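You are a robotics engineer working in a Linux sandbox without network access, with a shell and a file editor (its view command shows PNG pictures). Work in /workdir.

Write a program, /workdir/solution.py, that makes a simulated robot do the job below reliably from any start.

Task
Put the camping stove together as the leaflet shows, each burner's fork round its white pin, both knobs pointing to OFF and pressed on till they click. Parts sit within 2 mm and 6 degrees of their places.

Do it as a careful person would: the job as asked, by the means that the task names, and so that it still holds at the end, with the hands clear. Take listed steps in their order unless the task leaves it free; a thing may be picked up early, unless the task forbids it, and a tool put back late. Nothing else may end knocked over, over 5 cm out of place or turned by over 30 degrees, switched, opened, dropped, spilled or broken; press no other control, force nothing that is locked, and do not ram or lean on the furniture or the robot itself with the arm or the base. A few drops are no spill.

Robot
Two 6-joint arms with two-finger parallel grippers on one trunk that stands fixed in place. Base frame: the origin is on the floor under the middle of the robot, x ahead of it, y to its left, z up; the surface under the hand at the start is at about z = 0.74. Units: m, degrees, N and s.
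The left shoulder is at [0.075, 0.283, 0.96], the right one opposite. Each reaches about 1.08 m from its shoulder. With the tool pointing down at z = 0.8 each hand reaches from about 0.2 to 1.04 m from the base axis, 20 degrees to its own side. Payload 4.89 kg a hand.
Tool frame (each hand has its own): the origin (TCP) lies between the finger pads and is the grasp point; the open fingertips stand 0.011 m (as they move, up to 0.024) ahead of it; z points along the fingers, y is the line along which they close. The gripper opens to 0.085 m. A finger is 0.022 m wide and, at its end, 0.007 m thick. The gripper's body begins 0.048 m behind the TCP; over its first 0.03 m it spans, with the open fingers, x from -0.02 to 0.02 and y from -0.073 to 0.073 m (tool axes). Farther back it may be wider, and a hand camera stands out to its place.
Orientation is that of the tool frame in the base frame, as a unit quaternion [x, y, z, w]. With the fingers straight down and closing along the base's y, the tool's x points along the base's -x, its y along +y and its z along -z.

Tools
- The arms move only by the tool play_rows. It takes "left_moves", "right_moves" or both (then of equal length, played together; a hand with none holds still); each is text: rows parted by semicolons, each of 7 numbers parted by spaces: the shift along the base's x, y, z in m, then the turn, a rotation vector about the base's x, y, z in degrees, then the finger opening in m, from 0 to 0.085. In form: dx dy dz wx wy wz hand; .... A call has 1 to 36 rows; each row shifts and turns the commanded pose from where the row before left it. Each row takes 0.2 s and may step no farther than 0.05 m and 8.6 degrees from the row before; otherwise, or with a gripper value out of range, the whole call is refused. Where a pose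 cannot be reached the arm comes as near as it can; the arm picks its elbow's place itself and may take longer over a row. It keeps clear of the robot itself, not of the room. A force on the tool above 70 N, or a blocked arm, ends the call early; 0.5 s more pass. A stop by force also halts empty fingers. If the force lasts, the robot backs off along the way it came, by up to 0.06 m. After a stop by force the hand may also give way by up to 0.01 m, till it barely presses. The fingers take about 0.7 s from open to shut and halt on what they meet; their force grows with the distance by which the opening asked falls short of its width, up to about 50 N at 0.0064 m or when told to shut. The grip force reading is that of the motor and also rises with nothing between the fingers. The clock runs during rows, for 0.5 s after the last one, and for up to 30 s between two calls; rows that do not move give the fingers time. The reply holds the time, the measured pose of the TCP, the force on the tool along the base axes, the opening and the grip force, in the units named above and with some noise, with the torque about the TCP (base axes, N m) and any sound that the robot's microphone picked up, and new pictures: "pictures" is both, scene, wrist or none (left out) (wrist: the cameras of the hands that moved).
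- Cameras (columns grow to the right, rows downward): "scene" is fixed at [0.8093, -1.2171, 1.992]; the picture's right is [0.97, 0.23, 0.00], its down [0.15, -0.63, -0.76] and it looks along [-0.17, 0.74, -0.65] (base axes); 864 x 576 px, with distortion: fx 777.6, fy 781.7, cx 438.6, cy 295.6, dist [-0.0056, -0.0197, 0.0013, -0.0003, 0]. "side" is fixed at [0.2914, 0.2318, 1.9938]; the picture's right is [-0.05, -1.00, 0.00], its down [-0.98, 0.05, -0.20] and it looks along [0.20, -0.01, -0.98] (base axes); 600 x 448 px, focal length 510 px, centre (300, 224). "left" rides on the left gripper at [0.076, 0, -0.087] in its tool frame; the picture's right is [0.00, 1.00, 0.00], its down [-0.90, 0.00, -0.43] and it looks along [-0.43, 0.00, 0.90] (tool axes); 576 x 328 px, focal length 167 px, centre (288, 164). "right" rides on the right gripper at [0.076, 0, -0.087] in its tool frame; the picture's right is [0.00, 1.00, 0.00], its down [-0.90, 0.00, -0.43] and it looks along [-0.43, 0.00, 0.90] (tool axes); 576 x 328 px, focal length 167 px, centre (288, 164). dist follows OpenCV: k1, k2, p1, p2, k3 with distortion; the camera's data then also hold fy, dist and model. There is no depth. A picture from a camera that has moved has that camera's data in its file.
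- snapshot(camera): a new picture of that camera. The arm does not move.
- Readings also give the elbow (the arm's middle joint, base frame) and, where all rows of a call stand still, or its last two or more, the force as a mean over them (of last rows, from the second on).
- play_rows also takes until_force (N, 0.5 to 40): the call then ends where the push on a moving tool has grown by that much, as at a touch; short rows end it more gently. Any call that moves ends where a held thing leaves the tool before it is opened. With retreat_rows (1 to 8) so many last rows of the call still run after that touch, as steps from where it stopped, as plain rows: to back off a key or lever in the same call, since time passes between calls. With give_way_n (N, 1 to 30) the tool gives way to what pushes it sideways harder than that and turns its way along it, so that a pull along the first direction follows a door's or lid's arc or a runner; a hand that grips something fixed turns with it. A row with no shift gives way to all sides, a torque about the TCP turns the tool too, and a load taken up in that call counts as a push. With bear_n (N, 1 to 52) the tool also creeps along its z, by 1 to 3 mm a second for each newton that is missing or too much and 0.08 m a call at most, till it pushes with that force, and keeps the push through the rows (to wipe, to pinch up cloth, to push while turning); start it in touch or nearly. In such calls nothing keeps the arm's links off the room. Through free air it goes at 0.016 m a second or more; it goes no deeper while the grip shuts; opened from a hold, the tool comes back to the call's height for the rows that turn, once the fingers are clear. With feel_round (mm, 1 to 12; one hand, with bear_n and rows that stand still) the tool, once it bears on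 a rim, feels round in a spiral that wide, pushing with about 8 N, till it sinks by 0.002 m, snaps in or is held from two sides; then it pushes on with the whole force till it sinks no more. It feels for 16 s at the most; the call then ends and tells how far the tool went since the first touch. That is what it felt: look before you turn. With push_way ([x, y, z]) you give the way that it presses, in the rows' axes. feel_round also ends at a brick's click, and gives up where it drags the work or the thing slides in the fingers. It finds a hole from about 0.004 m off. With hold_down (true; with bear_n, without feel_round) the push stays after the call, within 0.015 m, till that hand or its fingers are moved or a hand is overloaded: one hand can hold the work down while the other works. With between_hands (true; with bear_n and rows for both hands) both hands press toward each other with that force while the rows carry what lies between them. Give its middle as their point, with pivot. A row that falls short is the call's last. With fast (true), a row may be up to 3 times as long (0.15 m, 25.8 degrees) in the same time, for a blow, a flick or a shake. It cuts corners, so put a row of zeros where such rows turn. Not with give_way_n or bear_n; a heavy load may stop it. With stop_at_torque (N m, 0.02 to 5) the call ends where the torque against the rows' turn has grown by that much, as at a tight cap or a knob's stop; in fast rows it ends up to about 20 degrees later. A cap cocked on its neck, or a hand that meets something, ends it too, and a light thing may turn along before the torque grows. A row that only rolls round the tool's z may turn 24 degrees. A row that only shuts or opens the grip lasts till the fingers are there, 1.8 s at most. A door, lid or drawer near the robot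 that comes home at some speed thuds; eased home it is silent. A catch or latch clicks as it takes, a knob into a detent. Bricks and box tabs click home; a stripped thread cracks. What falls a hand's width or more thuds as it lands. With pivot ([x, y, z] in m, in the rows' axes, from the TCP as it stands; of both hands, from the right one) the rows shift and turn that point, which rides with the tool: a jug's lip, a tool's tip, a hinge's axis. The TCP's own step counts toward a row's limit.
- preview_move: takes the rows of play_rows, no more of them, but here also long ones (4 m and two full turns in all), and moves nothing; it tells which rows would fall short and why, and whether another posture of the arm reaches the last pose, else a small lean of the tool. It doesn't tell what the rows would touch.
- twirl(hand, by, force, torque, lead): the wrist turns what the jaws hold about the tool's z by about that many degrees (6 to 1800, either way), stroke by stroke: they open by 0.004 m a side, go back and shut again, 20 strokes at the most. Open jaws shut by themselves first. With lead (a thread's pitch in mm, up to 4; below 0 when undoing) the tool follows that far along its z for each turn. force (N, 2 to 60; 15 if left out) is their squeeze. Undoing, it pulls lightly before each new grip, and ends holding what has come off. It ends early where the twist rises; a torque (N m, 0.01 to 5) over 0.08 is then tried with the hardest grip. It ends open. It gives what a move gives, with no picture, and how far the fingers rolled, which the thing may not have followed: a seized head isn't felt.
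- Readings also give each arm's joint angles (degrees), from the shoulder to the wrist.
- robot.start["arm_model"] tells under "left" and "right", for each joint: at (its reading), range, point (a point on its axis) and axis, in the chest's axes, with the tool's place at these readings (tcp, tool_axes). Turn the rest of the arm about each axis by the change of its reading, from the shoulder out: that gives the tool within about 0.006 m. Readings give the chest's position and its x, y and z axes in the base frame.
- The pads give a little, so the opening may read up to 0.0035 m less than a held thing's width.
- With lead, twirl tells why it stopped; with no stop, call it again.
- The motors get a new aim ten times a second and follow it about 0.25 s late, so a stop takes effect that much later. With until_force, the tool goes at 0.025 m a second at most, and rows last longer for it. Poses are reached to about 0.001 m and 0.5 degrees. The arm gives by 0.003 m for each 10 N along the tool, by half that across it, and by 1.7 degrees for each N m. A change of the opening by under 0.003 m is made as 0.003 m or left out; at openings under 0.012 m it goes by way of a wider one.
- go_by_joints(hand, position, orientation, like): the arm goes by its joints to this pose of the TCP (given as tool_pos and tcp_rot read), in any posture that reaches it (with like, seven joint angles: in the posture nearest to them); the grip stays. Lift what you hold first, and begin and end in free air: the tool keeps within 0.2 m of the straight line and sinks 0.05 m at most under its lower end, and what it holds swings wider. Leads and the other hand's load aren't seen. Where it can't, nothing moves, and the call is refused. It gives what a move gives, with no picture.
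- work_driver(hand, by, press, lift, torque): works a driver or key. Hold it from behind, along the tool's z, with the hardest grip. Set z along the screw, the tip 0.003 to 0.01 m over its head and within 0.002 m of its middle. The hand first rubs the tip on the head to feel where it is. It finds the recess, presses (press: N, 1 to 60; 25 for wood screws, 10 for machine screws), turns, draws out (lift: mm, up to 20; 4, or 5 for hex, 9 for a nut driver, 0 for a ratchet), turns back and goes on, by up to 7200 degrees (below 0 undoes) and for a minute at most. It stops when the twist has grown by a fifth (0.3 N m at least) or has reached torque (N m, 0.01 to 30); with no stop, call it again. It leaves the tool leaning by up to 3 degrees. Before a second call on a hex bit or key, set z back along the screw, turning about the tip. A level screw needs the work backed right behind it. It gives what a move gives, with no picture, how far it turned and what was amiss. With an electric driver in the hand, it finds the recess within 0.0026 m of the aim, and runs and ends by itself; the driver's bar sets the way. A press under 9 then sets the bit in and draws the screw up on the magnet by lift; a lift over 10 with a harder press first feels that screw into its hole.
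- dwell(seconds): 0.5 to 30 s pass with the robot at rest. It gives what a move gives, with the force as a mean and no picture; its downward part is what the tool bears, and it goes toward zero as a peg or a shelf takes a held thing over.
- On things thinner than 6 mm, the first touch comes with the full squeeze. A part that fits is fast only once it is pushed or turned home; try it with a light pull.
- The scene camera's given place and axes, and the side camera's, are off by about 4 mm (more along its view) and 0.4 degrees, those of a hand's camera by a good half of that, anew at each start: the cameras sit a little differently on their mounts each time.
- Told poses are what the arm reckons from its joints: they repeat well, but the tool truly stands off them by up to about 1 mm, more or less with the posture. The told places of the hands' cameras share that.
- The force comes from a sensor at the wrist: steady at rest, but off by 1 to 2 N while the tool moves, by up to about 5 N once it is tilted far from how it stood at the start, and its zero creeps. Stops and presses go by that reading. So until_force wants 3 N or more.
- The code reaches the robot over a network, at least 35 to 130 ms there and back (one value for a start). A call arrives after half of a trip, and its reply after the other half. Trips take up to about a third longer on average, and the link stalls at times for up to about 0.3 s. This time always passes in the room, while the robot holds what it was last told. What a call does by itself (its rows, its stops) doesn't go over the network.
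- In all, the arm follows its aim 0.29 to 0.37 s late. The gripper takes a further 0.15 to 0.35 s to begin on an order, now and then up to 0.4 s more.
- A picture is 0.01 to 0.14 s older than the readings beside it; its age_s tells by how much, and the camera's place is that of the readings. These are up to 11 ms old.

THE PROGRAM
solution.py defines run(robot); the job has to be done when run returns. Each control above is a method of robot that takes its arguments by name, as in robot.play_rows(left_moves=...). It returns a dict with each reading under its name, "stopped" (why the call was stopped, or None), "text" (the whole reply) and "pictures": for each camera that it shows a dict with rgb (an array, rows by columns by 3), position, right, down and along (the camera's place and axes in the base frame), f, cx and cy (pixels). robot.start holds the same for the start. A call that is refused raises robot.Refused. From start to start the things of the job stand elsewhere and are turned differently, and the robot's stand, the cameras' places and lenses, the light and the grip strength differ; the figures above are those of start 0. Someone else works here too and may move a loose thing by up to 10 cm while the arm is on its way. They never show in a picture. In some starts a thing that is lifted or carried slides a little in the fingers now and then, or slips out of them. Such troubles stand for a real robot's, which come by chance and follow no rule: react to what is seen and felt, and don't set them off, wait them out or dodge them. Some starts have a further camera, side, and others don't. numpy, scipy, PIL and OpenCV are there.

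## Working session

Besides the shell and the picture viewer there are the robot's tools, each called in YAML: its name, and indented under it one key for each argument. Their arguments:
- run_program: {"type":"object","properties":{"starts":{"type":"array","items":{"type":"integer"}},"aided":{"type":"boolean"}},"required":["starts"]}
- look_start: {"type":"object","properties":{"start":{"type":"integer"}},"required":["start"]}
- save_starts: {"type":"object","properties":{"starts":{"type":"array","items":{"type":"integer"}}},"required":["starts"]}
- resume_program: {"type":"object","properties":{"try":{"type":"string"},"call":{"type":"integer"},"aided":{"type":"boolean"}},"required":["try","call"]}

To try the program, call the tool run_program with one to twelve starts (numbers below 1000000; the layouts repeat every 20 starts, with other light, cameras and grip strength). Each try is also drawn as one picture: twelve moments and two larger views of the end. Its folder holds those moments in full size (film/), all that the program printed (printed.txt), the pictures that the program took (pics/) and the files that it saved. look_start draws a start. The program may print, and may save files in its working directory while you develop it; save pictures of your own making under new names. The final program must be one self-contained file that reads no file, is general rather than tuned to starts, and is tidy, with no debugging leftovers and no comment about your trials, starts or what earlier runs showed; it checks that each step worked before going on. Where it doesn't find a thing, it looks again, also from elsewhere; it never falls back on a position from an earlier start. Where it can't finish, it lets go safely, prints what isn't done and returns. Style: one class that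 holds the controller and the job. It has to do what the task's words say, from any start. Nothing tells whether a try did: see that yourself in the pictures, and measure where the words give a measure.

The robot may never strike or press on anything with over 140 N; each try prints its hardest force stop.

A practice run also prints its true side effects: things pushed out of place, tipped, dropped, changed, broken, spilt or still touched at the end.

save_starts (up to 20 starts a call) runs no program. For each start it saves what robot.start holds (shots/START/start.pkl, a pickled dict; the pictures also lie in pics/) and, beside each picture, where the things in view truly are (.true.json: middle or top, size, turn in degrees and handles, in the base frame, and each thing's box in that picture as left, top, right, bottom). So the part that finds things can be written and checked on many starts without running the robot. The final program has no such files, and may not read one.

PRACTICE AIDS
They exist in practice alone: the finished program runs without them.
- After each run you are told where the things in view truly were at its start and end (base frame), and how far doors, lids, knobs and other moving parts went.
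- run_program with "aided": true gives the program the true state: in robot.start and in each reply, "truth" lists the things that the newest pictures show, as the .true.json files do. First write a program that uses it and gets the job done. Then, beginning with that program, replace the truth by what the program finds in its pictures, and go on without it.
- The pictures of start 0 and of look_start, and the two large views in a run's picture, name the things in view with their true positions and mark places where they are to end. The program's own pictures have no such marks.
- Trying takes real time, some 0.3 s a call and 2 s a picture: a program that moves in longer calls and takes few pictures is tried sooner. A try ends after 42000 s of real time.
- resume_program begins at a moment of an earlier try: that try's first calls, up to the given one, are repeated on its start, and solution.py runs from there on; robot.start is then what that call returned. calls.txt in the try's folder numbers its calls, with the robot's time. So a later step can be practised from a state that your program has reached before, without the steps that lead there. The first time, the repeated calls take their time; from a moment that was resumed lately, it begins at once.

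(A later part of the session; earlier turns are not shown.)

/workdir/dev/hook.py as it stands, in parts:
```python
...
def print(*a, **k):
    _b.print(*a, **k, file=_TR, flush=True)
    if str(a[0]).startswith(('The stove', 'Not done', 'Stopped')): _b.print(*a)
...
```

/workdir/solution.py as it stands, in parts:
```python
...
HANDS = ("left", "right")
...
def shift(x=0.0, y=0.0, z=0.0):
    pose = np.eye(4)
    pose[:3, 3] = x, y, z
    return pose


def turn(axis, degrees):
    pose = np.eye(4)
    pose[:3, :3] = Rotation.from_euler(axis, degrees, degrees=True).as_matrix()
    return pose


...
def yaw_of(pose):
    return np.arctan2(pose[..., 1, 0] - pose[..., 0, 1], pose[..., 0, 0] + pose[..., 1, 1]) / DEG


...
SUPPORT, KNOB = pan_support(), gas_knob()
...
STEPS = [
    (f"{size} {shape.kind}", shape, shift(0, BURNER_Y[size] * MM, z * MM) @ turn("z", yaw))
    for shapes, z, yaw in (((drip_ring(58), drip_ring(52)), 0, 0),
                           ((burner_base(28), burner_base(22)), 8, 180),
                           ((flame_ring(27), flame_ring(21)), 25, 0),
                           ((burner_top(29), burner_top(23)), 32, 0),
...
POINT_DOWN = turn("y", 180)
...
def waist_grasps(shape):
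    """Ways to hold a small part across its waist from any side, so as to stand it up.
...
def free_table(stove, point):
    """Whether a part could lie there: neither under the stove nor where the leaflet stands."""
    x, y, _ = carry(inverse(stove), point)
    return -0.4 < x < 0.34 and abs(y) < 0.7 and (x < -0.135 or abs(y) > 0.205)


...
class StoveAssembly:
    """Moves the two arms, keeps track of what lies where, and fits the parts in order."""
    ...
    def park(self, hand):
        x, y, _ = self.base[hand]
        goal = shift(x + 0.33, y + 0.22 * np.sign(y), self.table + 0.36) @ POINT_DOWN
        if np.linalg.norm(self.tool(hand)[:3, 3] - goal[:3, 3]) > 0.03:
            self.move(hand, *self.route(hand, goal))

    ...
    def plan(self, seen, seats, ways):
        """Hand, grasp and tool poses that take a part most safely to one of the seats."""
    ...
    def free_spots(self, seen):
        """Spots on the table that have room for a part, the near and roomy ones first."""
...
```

View /workdir/m2.png

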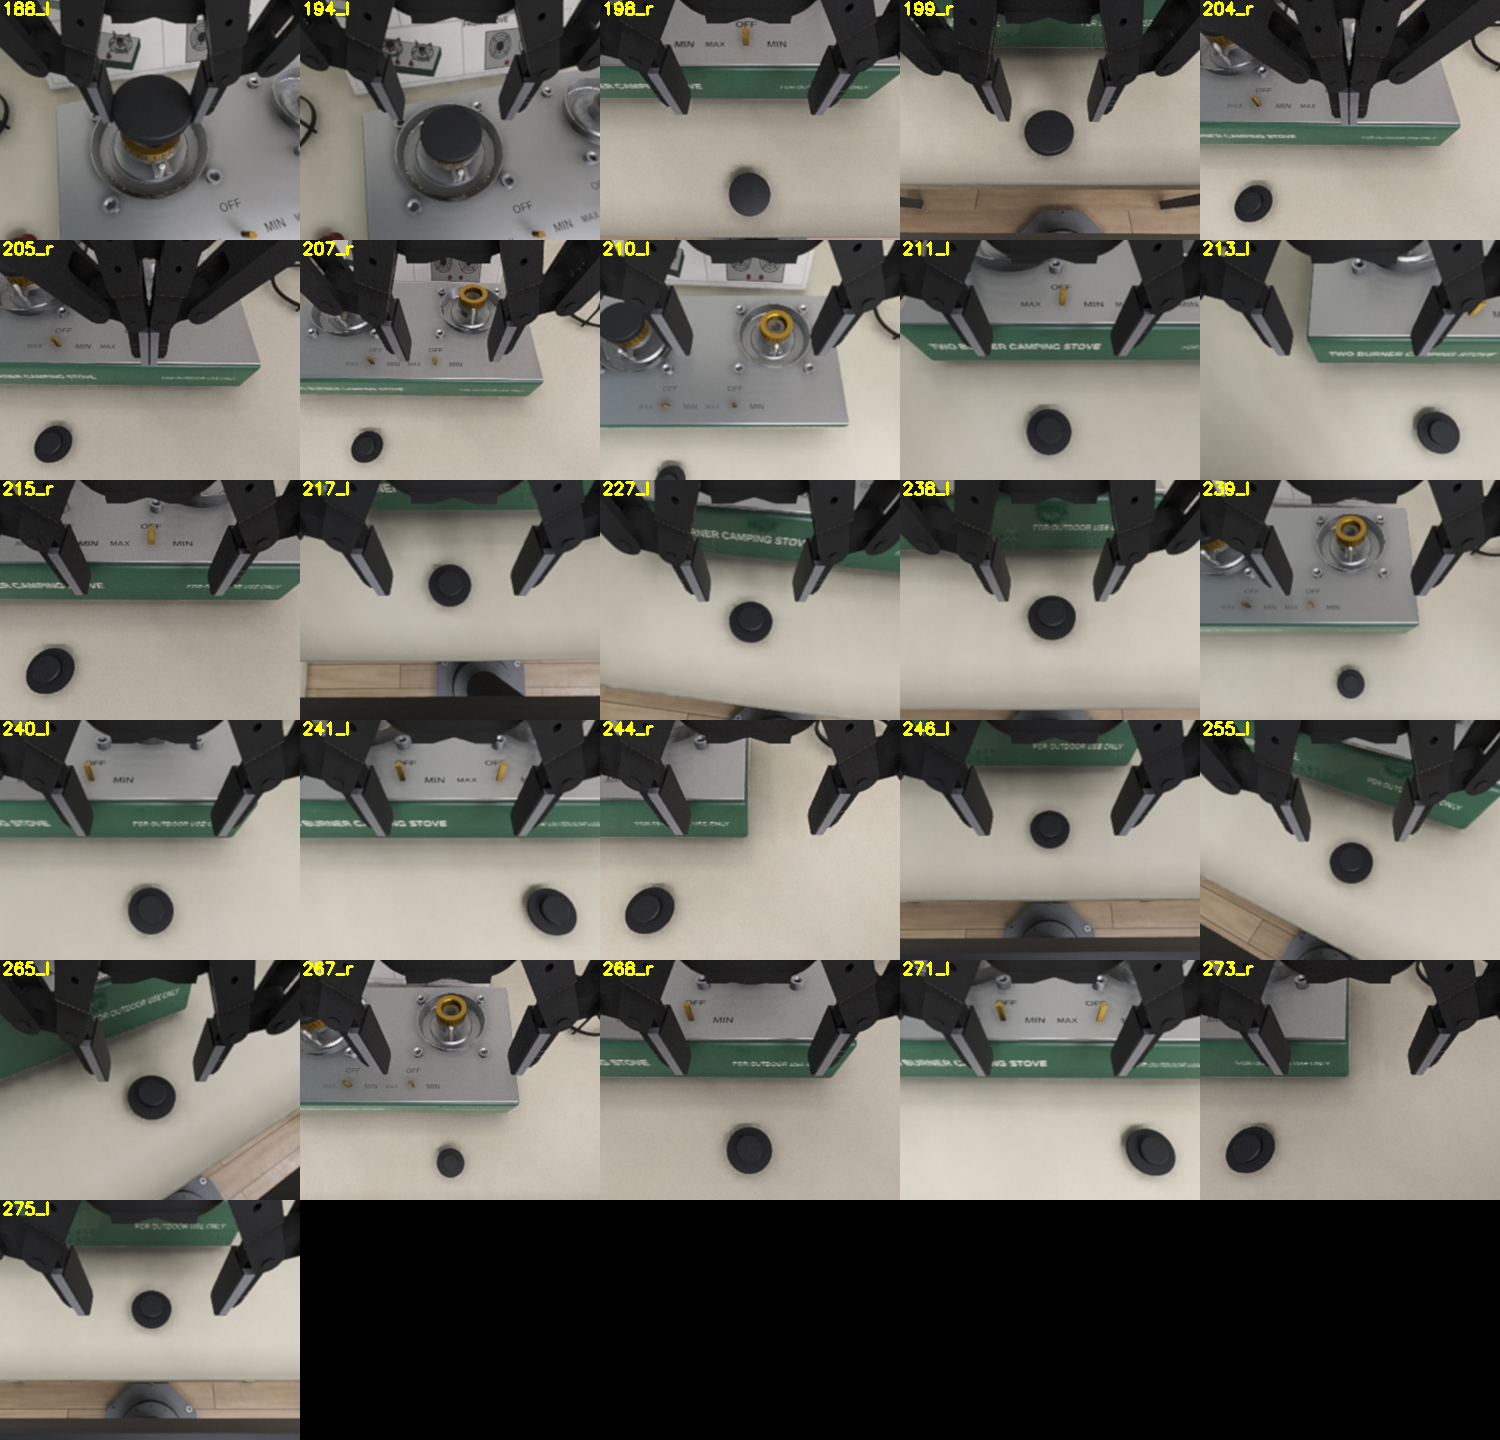

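View /workdir/m.png

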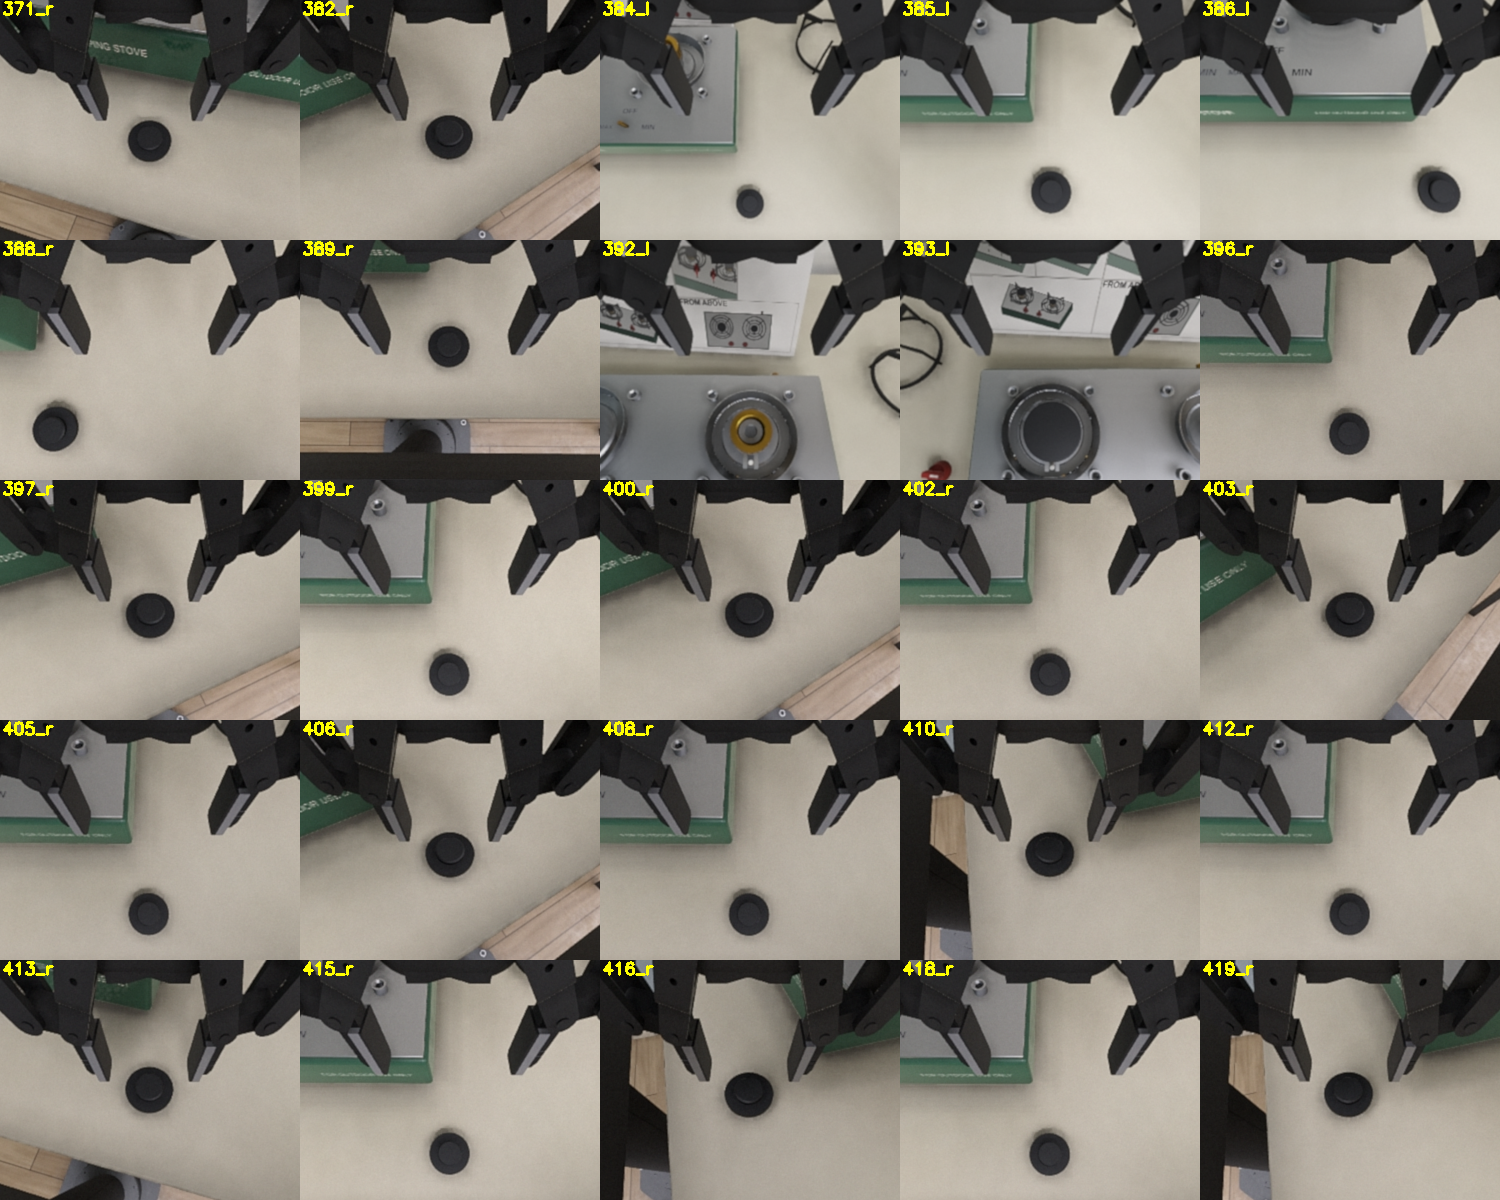

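```bash
cd /workdir; cp solution.py dev/final_v7.py; cat dev/inject2.py; cat > dev/e_reach.py <<'E'


def run(robot):
    import time
    j = StoveAssembly(robot)
    j.stove = shift(0.49, 0.1, 0.81)
    for name, shape, seat in STEPS[:7]:
        j.seated[name] = shape, seat
    S = lambda sh, x, y, yaw: SimpleNamespace(shape=sh, pose=shift(x, y, 0.74) @ turn("z", yaw), score=0.8)
    j.loose = [S(SUPPORT, 0.629, 0.469, 164), S(SUPPORT, 0.59, -0.288, 58), S(KNOB, 0.43, 0.371, 264), S(KNOB, 0.312, -0.43, 182)]
    top = STEPS[7][1]
    out = open('reach.txt', 'w')
    texts = []
    class R:
        Refused = robot.Refused
        def __getattr__(s, k): return getattr(robot, k)
        def preview_move(s, **k):
            r = robot.preview_move(**k); texts.append((list(k)[0][:5], len(list(k.values())[0].split(';')), r['text'])); return r
    j.robot = R()
    for hand in HANDS: j.park(hand)
    ways = [g for g in waist_grasps(top) if g.cost < 30]
    first = True
    for x in (0.28, 0.32, 0.38, 0.45, 0.52):
        for y in (-0.32, -0.24, -0.16, -0.08, 0.0, 0.08, 0.16, 0.24, 0.32, 0.4, 0.48):
            if not free_table(j.stove, np.array([x, y, 0.74])): continue
            seen = SimpleNamespace(shape=top, pose=shift(x, y, 0.7536) @ turn("x", 180), score=0.8)
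            t = time.process_time(); texts.clear()
            spots = j.free_spots(seen)[:27:3]
            p = j.plan(seen, np.array([s @ turn("z", yaw) for s in spots for yaw in range(0, 360, 30)]), ways)
            print(x, y, p and '%s cost %.1f yaw %.0f' % (p.hand, p.cost, yaw_of(p.take @ POINT_DOWN)), 'previews', len(texts), 'cpu %.1f' % (time.process_time() - t), file=out, flush=True)
            if len(texts) > 1:
                for h, n, tx in texts[:2]: print('     ', h, n, tx.replace('\n', ' | ')[:330], file=out)
E
cat src/*.py dev/e_reach.py > solution.py
```

```text
# practice only: turns tops and bases upside down, to exercise the recovery
_waist = waist_grasps
def _flipping(shape):
    radius, z = shape.waist; found = []
    for lean in (-60, 60):
        frame = shift(0, 0, z * MM)
        tool = frame @ turn("y", lean) @ POINT_DOWN @ shift(0, 0, 3 * MM - tip_length(2 * radius * MM))
        rest = frame @ turn("y", -np.sign(lean) * 114) @ inverse(frame)
        lowest = carry(rest, np.vstack([shape.hull, carry(tool, hand_points(2 * radius * MM)) - (0, 0, 2 * MM)]))[:, 2].min()
        found.append(SimpleNamespace(tool=tool, rest=shift(0, 0, -lowest) @ rest, width=2 * radius * MM, opening=(2 * radius + 16) * MM, cost=0))
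    return found
def _assemble(job):
    global waist_grasps, grasps
    for index in (7, 6, 3):
        name, shape, _ = STEPS[index]; job._part = name; job.setbacks = 0
        print('== flip', name)
        seen = max((s for s in job.loose if s.shape is shape), key=lambda s: s.score)
        keep = grasps; waist_grasps = _flipping; grasps = lambda shape: []
        try: near = job.set_aside(seen)
        except RuntimeError as e: print('  cannot flip', e); continue
        finally: waist_grasps = _waist; grasps = keep
        try: job.recover(shape, near)
        except RuntimeError as e: print('Stopped', e)
StoveAssembly.assemble = _assemble
```

resume_program:
  try: "021_start92"
  call: 1

```text
start 92: the program ran to its end; ended at 43 s after 161 calls; force stops 0; side effects: none; picture: runs/022_start92/film.png
truly, at the start (base frame, m): large drip ring middle [0.325, -0.324, 0.747], turned -68.0 degrees; large burner base middle [0.33, 0.377, 0.751], turned 131.0 degrees; large flame ring middle [0.266, -0.072, 0.746], turned 112.0 degrees; large burner top middle [0.267, 0.166, 0.747], turned -49.0 degrees; pan support middle [0.629, 0.469, 0.766], turned 119.0 degrees; small drip ring middle [0.332, 0.565, 0.747], turned 143.0 degrees; small burner base middle [0.351, -0.152, 0.751], turned 163.0 degrees; small flame ring middle [0.303, 0.272, 0.746], turned 100.0 degrees; small burner top middle [0.247, 0.051, 0.747], turned 85.0 degrees; pan support middle [0.59, -0.288, 0.766], turned 13.0 degrees; gas knob middle [0.43, 0.371, 0.753], turned 174.0 degrees; gas knob middle [0.312, -0.43, 0.753], turned 92.0 degrees; camping stove middle [0.477, 0.1, 0.791], turned -90.0 degrees; leaflet middle [0.758, 0.12, 0.873], turned -93.0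 degrees
truly, at the end (base frame, m): large drip ring middle [0.325, -0.324, 0.747], turned -68.0 degrees; large burner base middle [0.33, 0.377, 0.751], turned 131.0 degrees; large flame ring middle [0.266, -0.072, 0.746], turned 112.0 degrees; large burner top middle [0.267, 0.166, 0.747], turned -49.0 degrees; pan support middle [0.629, 0.469, 0.766], turned 119.0 degrees; small drip ring middle [0.332, 0.565, 0.747], turned 143.0 degrees; small burner base middle [0.351, -0.152, 0.751], turned 163.0 degrees; small flame ring middle [0.303, 0.272, 0.746], turned 100.0 degrees; small burner top middle [0.247, 0.051, 0.747], turned 85.0 degrees; pan support middle [0.59, -0.288, 0.766], turned 13.0 degrees; gas knob middle [0.43, 0.371, 0.753], turned 174.0 degrees; gas knob middle [0.312, -0.43, 0.753], turned 92.0 degrees
```

```bash
cd /workdir; ls runs | tail -5; cat runs/022_start92/reach.txt | cut -c1-260 | head -150; cat dev/e_reach.py
```

```text
021_start96
021_start97
021_start98
021_start99
022_start92
0.28 -0.32 None previews 6 cpu 0.4
      right 9 right hand would fall short: row 9 (row 9: the arm would meet the robot's body; short by 0.051 m and 0.0 degrees; no clear posture reaches the last pose from here; it does with the tool turned by [0.0, 30.0, 0.0] degrees about the base axes)
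      right 9 right hand would fall short: row 9 (row 9: the arm would meet the robot's body; short by 0.051 m and 0.0 degrees; no clear posture reaches the last pose from here; it does with the tool turned by [0.0, 30.0, 0.0] degrees about the base axes)
0.28 -0.24 right cost 18.0 yaw 0 previews 1 cpu 0.2
0.28 -0.16 None previews 6 cpu 0.5
      right 10 right hand would fall short: row 10 (row 10: the arm would meet the robot's body; short by 0.051 m and 0.0 degrees; no clear posture reaches the last pose from here; it does with the tool turned by [0.0, 30.0, 0.0] degrees about the base axes)
      right 11 right hand would fall short: row 11 (row 11: the arm would meet the robot's body; short by 0.051 m and 0.0 degrees; no clear posture reaches the last pose from here; it does with the tool turned by [0.0, 30.0, 0.0] degrees about the base axes)
0.28 -0.08 None previews 6 cpu 0.5
      left_ 13 left hand would fall short: row 6, 7, 13 (row 6: the arm would meet the robot's body; short by 0.06 m and 0.0 degrees; no clear posture reaches the last pose from here; it does with the tool turned by [-1.0, 25.0, -17.0] degrees about the base a
      left_ 13 left hand would fall short: row 6, 13 (row 6: the arm would meet the robot's body; short by 0.017 m and 0.0 degrees; no clear posture reaches the last pose from here; it does with the tool turned by [-1.0, 25.0, -17.0] degrees about the base axe
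0.28 0.0 None previews 6 cpu 0.5
      left_ 15 left hand would fall short: row 6, 7, 8, 15 (row 6: the arm would meet the robot's body; short by 0.005 m and 1.0 degrees; no clear posture reaches the last pose from here; it does with the tool turned by [0.0, 30.0, 0.0] degrees about the base 
      right 15 right hand would fall short: row 6, 7, 8, 15 (row 6: the arm would meet the robot's body; short by 0.004 m and 1.0 degrees; no clear posture reaches the last pose from here; it does with the tool turned by [0.0, 30.0, 0.0] degrees about the base
0.28 0.08 None previews 6 cpu 0.5
      right 13 right hand would fall short: row 6, 7, 13 (row 6: the arm would meet the robot's body; short by 0.06 m and 0.0 degrees; no clear posture reaches the last pose from here; it does with the tool turned by [-15.0, 26.0, 0.0] degrees about the base a
      right 13 right hand would fall short: row 6, 13 (row 6: the arm would meet the robot's body; short by 0.015 m and 0.0 degrees; no clear posture reaches the last pose from here; it does with the tool turned by [-15.0, 26.0, 0.0] degrees about the base axe
0.28 0.16 None previews 6 cpu 0.5
      left_ 13 left hand would fall short: row 13 (row 13: the arm would meet the robot's body; short by 0.051 m and 0.0 degrees; no clear posture reaches the last pose from here; it does with the tool turned by [0.0, 30.0, 0.0] degrees about the base axes)
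      left_ 13 left hand would fall short: row 13 (row 13: the arm would meet the robot's body; short by 0.051 m and 0.0 degrees; no clear posture reaches the last pose from here; it does with the tool turned by [0.0, 30.0, 0.0] degrees about the base axes)
0.28 0.24 None previews 5 cpu 0.4
      left_ 13 left hand would fall short: row 13 (row 13: the arm would meet the robot's body; short by 0.051 m and 0.0 degrees; no clear posture reaches the last pose from here; it does with the tool turned by [-15.0, 26.0, 0.0] degrees about the base axes)
      left_ 13 left hand would fall short: row 13 (row 13: the arm would meet the robot's body; short by 0.051 m and 0.0 degrees; no clear posture reaches the last pose from here; it does with the tool turned by [-15.0, 26.0, 0.0] degrees about the base axes)
0.28 0.32 None previews 3 cpu 0.3
      left_ 11 left hand would fall short: row 11 (row 11: the arm would meet the robot's body; short by 0.051 m and 0.0 degrees; no clear posture reaches the last pose from here; it does with the tool turned by [0.0, 30.0, 0.0] degrees about the base axes)
      left_ 13 left hand would fall short: row 13 (row 13: the arm would meet the robot's body; short by 0.051 m and 0.0 degrees; no clear posture reaches the last pose from here; it does with the tool turned by [0.0, 30.0, 0.0] degrees about the base axes)
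0.28 0.4 None previews 5 cpu 0.4
      left_ 9 left hand would fall short: row 9 (row 9: the arm would meet the robot's body; short by 0.05 m and 0.0 degrees; no clear posture reaches the last pose from here; it does with the tool turned by [-15.0, 26.0, 0.0] degrees about the base axes)
      left_ 9 left hand would fall short: row 9 (row 9: the arm would meet the robot's body; short by 0.05 m and 0.0 degrees; no clear posture reaches the last pose from here; it does with the tool turned by [-15.0, 26.0, 0.0] degrees about the base axes)
0.28 0.48 left cost 18.3 yaw 0 previews 1 cpu 0.2
0.32 -0.32 None previews 6 cpu 0.5
      right 9 right hand would fall short: row 9 (row 9: the arm would meet the robot's body; short by 0.051 m and 0.0 degrees; no clear posture reaches the last pose from here; it does with the tool turned by [0.0, 30.0, 0.0] degrees about the base axes)
      right 9 right hand would fall short: row 9 (row 9: the arm would meet the robot's body; short by 0.051 m and 0.0 degrees; no clear posture reaches the last pose from here; it does with the tool turned by [0.0, 30.0, 0.0] degrees about the base axes)
0.32 -0.24 None previews 6 cpu 0.5
      right 9 right hand would fall short: row 9 (row 9: the arm would meet the robot's body; short by 0.051 m and 0.0 degrees; no clear posture reaches the last pose from here; it does with the tool turned by [0.0, 30.0, 0.0] degrees about the base axes)
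      right 9 right hand would fall short: row 9 (row 9: the arm would meet the robot's body; short by 0.051 m and 0.0 degrees; no clear posture reaches the last pose from here; it does with the tool turned by [0.0, 30.0, 0.0] degrees about the base axes)
0.32 -0.16 None previews 6 cpu 0.5
      right 10 right hand would fall short: row 10 (row 10: the arm would meet the robot's body; short by 0.051 m and 0.0 degrees; no clear posture reaches the last pose from here; it does with the tool turned by [0.0, 30.0, 0.0] degrees about the base axes)
      right 11 right hand would fall short: row 11 (row 11: the arm would meet the robot's body; short by 0.05 m and 0.0 degrees; no clear posture reaches the last pose from here; it does with the tool turned by [0.0, 30.0, 0.0] degrees about the base axes)
0.32 -0.08 None previews 6 cpu 0.5
      right 15 right hand would fall short: row 7, 15 (row 7: the arm would meet the robot's body; short by 0.018 m and 0.0 degrees; no clear posture reaches the last pose from here; it does with the tool turned by [0.0, 30.0, 0.0] degrees about the base axes)
      right 15 right hand would fall short: row 15 (row 15: the arm would meet the robot's body; short by 0.051 m and 0.0 degrees; no clear posture reaches the last pose from here; it does with the tool turned by [0.0, 30.0, 0.0] degrees about the base axes)
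0.32 0.0 None previews 6 cpu 0.5
      left_ 15 left hand would fall short: row 6, 7, 8, 15 (row 6: the arm would meet the robot's body; short by 0.017 m and 4.0 degrees; no clear posture reaches the last pose from here; it does with the tool turned by [0.0, 30.0, 0.0] degrees about the base 
      right 15 right hand would fall short: row 6, 7, 8, 15 (row 6: the arm would meet the robot's body; short by 0.016 m and 4.0 degrees; no clear posture reaches the last pose from here; it does with the tool turned by [0.0, 30.0, 0.0] degrees about the base
0.32 0.08 None previews 6 cpu 0.5
      left_ 14 left hand would fall short: row 6, 7, 14 (row 6: the arm would meet the robot's body; short by 0.017 m and 5.0 degrees; no clear posture reaches the last pose from here; it does with the tool turned by [-1.0, 25.0, -17.0] degrees about the base 
      left_ 14 left hand would fall short: row 14 (row 14: the arm would meet the robot's body; short by 0.051 m and 0.0 degrees; no clear posture reaches the last pose from here; it does with the tool turned by [-1.0, 25.0, -17.0] degrees about the base axes)
0.32 0.16 None previews 6 cpu 0.5
      left_ 15 left hand would fall short: row 15 (row 15: the arm would meet the robot's body; short by 0.051 m and 0.0 degrees; no clear posture reaches the last pose from here; it does with the tool turned by [0.0, 30.0, 0.0] degrees about the base axes)
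      left_ 15 left hand would fall short: row 7, 15 (row 7: the arm would meet the robot's body; short by 0.035 m and 0.0 degrees; no clear posture reaches the last pose from here; it does with the tool turned by [0.0, 30.0, 0.0] degrees about the base axes)
0.32 0.24 None previews 5 cpu 0.4
      left_ 15 left hand would fall short: row 7, 15 (row 7: the arm would meet the robot's body; short by 0.017 m and 0.0 degrees; no clear posture reaches the last pose from here; it does with the tool turned by [0.0, 30.0, 0.0] degrees about the base axes)
      left_ 13 left hand would fall short: row 13 (row 13: the arm would meet the robot's body; short by 0.05 m and 0.0 degrees; no clear posture reaches the last pose from here; it does with the tool turned by [0.0, 30.0, 0.0] degrees about the base axes)
0.32 0.32 None previews 3 cpu 0.3
      left_ 11 left hand would fall short: row 11 (row 11: the arm would meet the robot's body; short by 0.05 m and 0.0 degrees; no clear posture reaches the last pose from here; it does with the tool turned by [-15.0, 26.0, 0.0] degrees about the base axes)
      left_ 10 left hand would fall short: row 10 (row 10: the arm would meet the robot's body; short by 0.05 m and 0.0 degrees; no clear posture reaches the last pose from here; it does with the tool turned by [-15.0, 26.0, 0.0] degrees about the base axes)
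0.32 0.4 None previews 3 cpu 0.3
      left_ 9 left hand would fall short: row 9 (row 9: the arm would meet the robot's body; short by 0.051 m and 0.0 degrees; no clear posture reaches the last pose from here; it does with the tool turned by [-15.0, 26.0, 0.0] degrees about the base axes)
      left_ 10 left hand would fall short: row 10 (row 10: the arm would meet the robot's body; short by 0.05 m and 0.0 degrees; no clear posture reaches the last pose from here; it does with the tool turned by [-15.0, 26.0, 0.0] degrees about the base axes)
0.32 0.48 None previews 5 cpu 0.4
      left_ 9 left hand would fall short: row 9 (row 9: the arm would meet the robot's body; short by 0.051 m and 0.0 degrees; no clear posture reaches the last pose from here; it does with the tool turned by [-15.0, 26.0, 0.0] degrees about the base axes)
      left_ 9 left hand would fall short: row 9 (row 9: the arm would meet the robot's body; short by 0.051 m and 0.0 degrees; no clear posture reaches the last pose from here; it does with the tool turned by [-15.0, 26.0, 0.0] degrees about the base axes)
0.38 -0.32 None previews 6 cpu 0.4
      right 9 right hand would fall short: row 9 (row 9: the arm would meet the robot's body; short by 0.051 m and 0.0 degrees; no clear posture reaches the last pose from here; it does with the tool turned by [0.0, 30.0, 0.0] degrees about the base axes)
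      right 11 right hand would fall short: row 11 (row 11: the arm would meet the robot's body; short by 0.051 m and 0.0 degrees; no clear posture reaches the last pose from here; it does with the tool turned by [0.0, 30.0, 0.0] degrees about the base axes)
0.38 -0.24 None previews 6 cpu 0.4
      right 9 right hand would fall short: row 9 (row 9: the arm would meet the robot's body; short by 0.051 m and 0.0 degrees; no clear posture reaches the last pose from here; it does with the tool turned by [0.0, 30.0, 0.0] degrees about the base axes)
      right 11 right hand would fall short: row 11 (row 11: the arm would meet the robot's body; short by 0.051 m and 0.0 degrees; no clear posture reaches the last pose from here; it does with the tool turned by [0.0, 30.0, 0.0] degrees about the base axes)
0.38 -0.16 None previews 6 cpu 0.4
      right 10 right hand would fall short: row 10 (row 10: the arm would meet the robot's body; short by 0.05 m and 0.0 degrees; no clear posture reaches the last pose from here; it does with the tool turned by [-16.0, 9.0, -24.0] degrees about the base axes)
      right 10 right hand would fall short: row 10 (row 10: the arm would meet the robot's body; short by 0.051 m and 0.0 degrees; no clear posture reaches the last pose from here; it does with the tool turned by [-16.0, 9.0, -24.0] degrees about the base axes
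0.38 0.32 None previews 0 cpu 0.1
0.38 0.4 None previews 3 cpu 0.3
      left_ 12 left hand would fall short: row 12 (row 12: the arm would meet the robot's body; short by 0.05 m and 0.0 degrees; no clear posture reaches the last pose from here; it does with the tool turned by [-15.0, 26.0, 0.0] degrees about the base axes)
      left_ 11 left hand would fall short: row 11 (row 11: the arm would meet the robot's body; short by 0.051 m and 0.0 degrees; no clear posture reaches the last pose from here; it does with the tool turned by [-15.0, 26.0, 0.0] degrees about the base axes)
0.38 0.48 left cost 18.2 yaw 0 previews 1 cpu 0.1
0.45 -0.32 None previews 3 cpu 0.3
      right 11 right hand would fall short: row 11 (row 11: the arm would meet the robot's body; short by 0.05 m and 0.0 degrees; no clear posture reaches the last pose from here; it does with the tool turned by [0.0, 30.0, 0.0] degrees about the base axes)
      right 12 right hand would fall short: row 12 (row 12: the arm would meet the robot's body; short by 0.05 m and 0.0 degrees; no clear posture reaches the last pose from here; it does with the tool turned by [0.0, 30.0, 0.0] degrees about the base axes)
0.45 -0.24 None previews 6 cpu 0.4
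      right 13 right hand would fall short: row 13 (row 13: the arm would meet the robot's body; short by 0.051 m and 0.0 degrees; no clear posture reaches the last pose from here; it does with the tool turned by [0.0, 30.0, 0.0] degrees about the base axes)
      right 12 right hand would fall short: row 12 (row 12: the arm would meet the robot's body; short by 0.051 m and 0.0 degrees; no clear posture reaches the last pose from here; it does with the tool turned by [0.0, 30.0, 0.0] degrees about the base axes)
0.45 -0.16 None previews 6 cpu 0.4
      right 12 right hand would fall short: row 12 (row 12: the arm would meet the robot's body; short by 0.052 m and 0.0 degrees; no clear posture reaches the last pose from here; it does with the tool turned by [0.0, 30.0, 0.0] degrees about the base axes)
      right 11 right hand would fall short: row 11 (row 11: the arm would meet the robot's body; short by 0.05 m and 0.0 degrees; no clear posture reaches the last pose from here; it does with the tool turned by [0.0, 30.0, 0.0] degrees about the base axes)
0.45 0.32 left cost 25.0 yaw 90 previews 1 cpu 0.2
0.45 0.4 left cost 18.8 yaw 30 previews 1 cpu 0.2
0.45 0.48 left cost 18.3 yaw 60 previews 1 cpu 0.2
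0.52 -0.32 None previews 0 cpu 0.1
0.52 -0.24 None previews 1 cpu 0.2
0.52 -0.16 None previews 6 cpu 0.4
      right 11 right hand would fall short: row 11 (row 11: the arm would meet the robot's body; short by 0.051 m and 0.0 degrees; no clear posture reaches the last pose from here; it does with the tool turned by [0.0, 30.0, 0.0] degrees about the base axes)
      right 13 right hand would fall short: row 13 (row 13: the arm would meet the robot's body; short by 0.05 m and 0.0 degrees; no clear posture reaches the last pose from here; it does with the tool turned by [0.0, 30.0, 0.0] degrees about the base axes)
0.52 0.32 None previews 0 cpu 0.1
0.52 0.4 None previews 3 cpu 0.3
      left_ 13 left hand would fall short: row 13 (row 13: the arm would meet the robot's body; short by 0.05 m and 0.0 degrees; no clear posture reaches the last pose from here; it does with the tool turned by [-15.0, 26.0, 0.0] degrees about the base axes)
      left_ 13 left hand would fall short: row 13 (row 13: the arm would meet the robot's body; short by 0.05 m and 0.0 degrees; no clear posture reaches the last pose from here; it does with the tool turned by [-15.0, 26.0, 0.0] degrees about the base axes)
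0.52 0.48 left cost 20.6 yaw 150 previews 1 cpu 0.2


def run(robot):
    import time
    j = StoveAssembly(robot)
    j.stove = shift(0.49, 0.1, 0.81)
    for name, shape, seat in STEPS[:7]:
        j.seated[name] = shape, seat
    S = lambda sh, x, y, yaw: SimpleNamespace(shape=sh, pose=shift(x, y, 0.74) @ turn("z", yaw), score=0.8)
    j.loose = [S(SUPPORT, 0.629, 0.469, 164), S(SUPPORT, 0.59, -0.288, 58), S(KNOB, 0.43, 0.371, 264), S(KNOB, 0.312, -0.43, 182)]
    top = STEPS[7][1]
    out = open('reach.txt', 'w')
    texts = []
    class R:
        Refused = robot.Refused
        def __getattr__(s, k): return getattr(robot, k)
        def preview_move(s, **k):
            r = robot.preview_move(**k); texts.append((list(k)[0][:5], len(list(k.values())[0].split(';')), r['text'])); return r
    j.robot = R()
    for hand in HANDS: j.park(hand)
    ways = [g for g in waist_grasps(top) if g.cost < 30]
    first = True
    for x in (0.28, 0.32, 0.38, 0.45, 0.52):
        for y in (-0.32, -0.24, -0.16, -0.08, 0.0, 0.08, 0.16, 0.24, 0.32, 0.4, 0.48):
            if not free_table(j.stove, np.array([x, y, 0.74])): continue
            seen = SimpleNamespace(shape=top, pose=shift(x, y, 0.7536) @ turn("x", 180), score=0.8)
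            t = time.process_time(); texts.clear()
            spots = j.free_spots(seen)[:27:3]
            p = j.plan(seen, np.array([s @ turn("z", yaw) for s in spots for yaw in range(0, 360, 30)]), ways)
            print(x, y, p and '%s cost %.1f yaw %.0f' % (p.hand, p.cost, yaw_of(p.take @ POINT_DOWN)), 'previews', len(texts), 'cpu %.1f' % (time.process_time() - t), file=out, flush=True)
            if len(texts) > 1:
                for h, n, tx in texts[:2]: print('     ', h, n, tx.replace('\n', ' | ')[:330], file=out)
```

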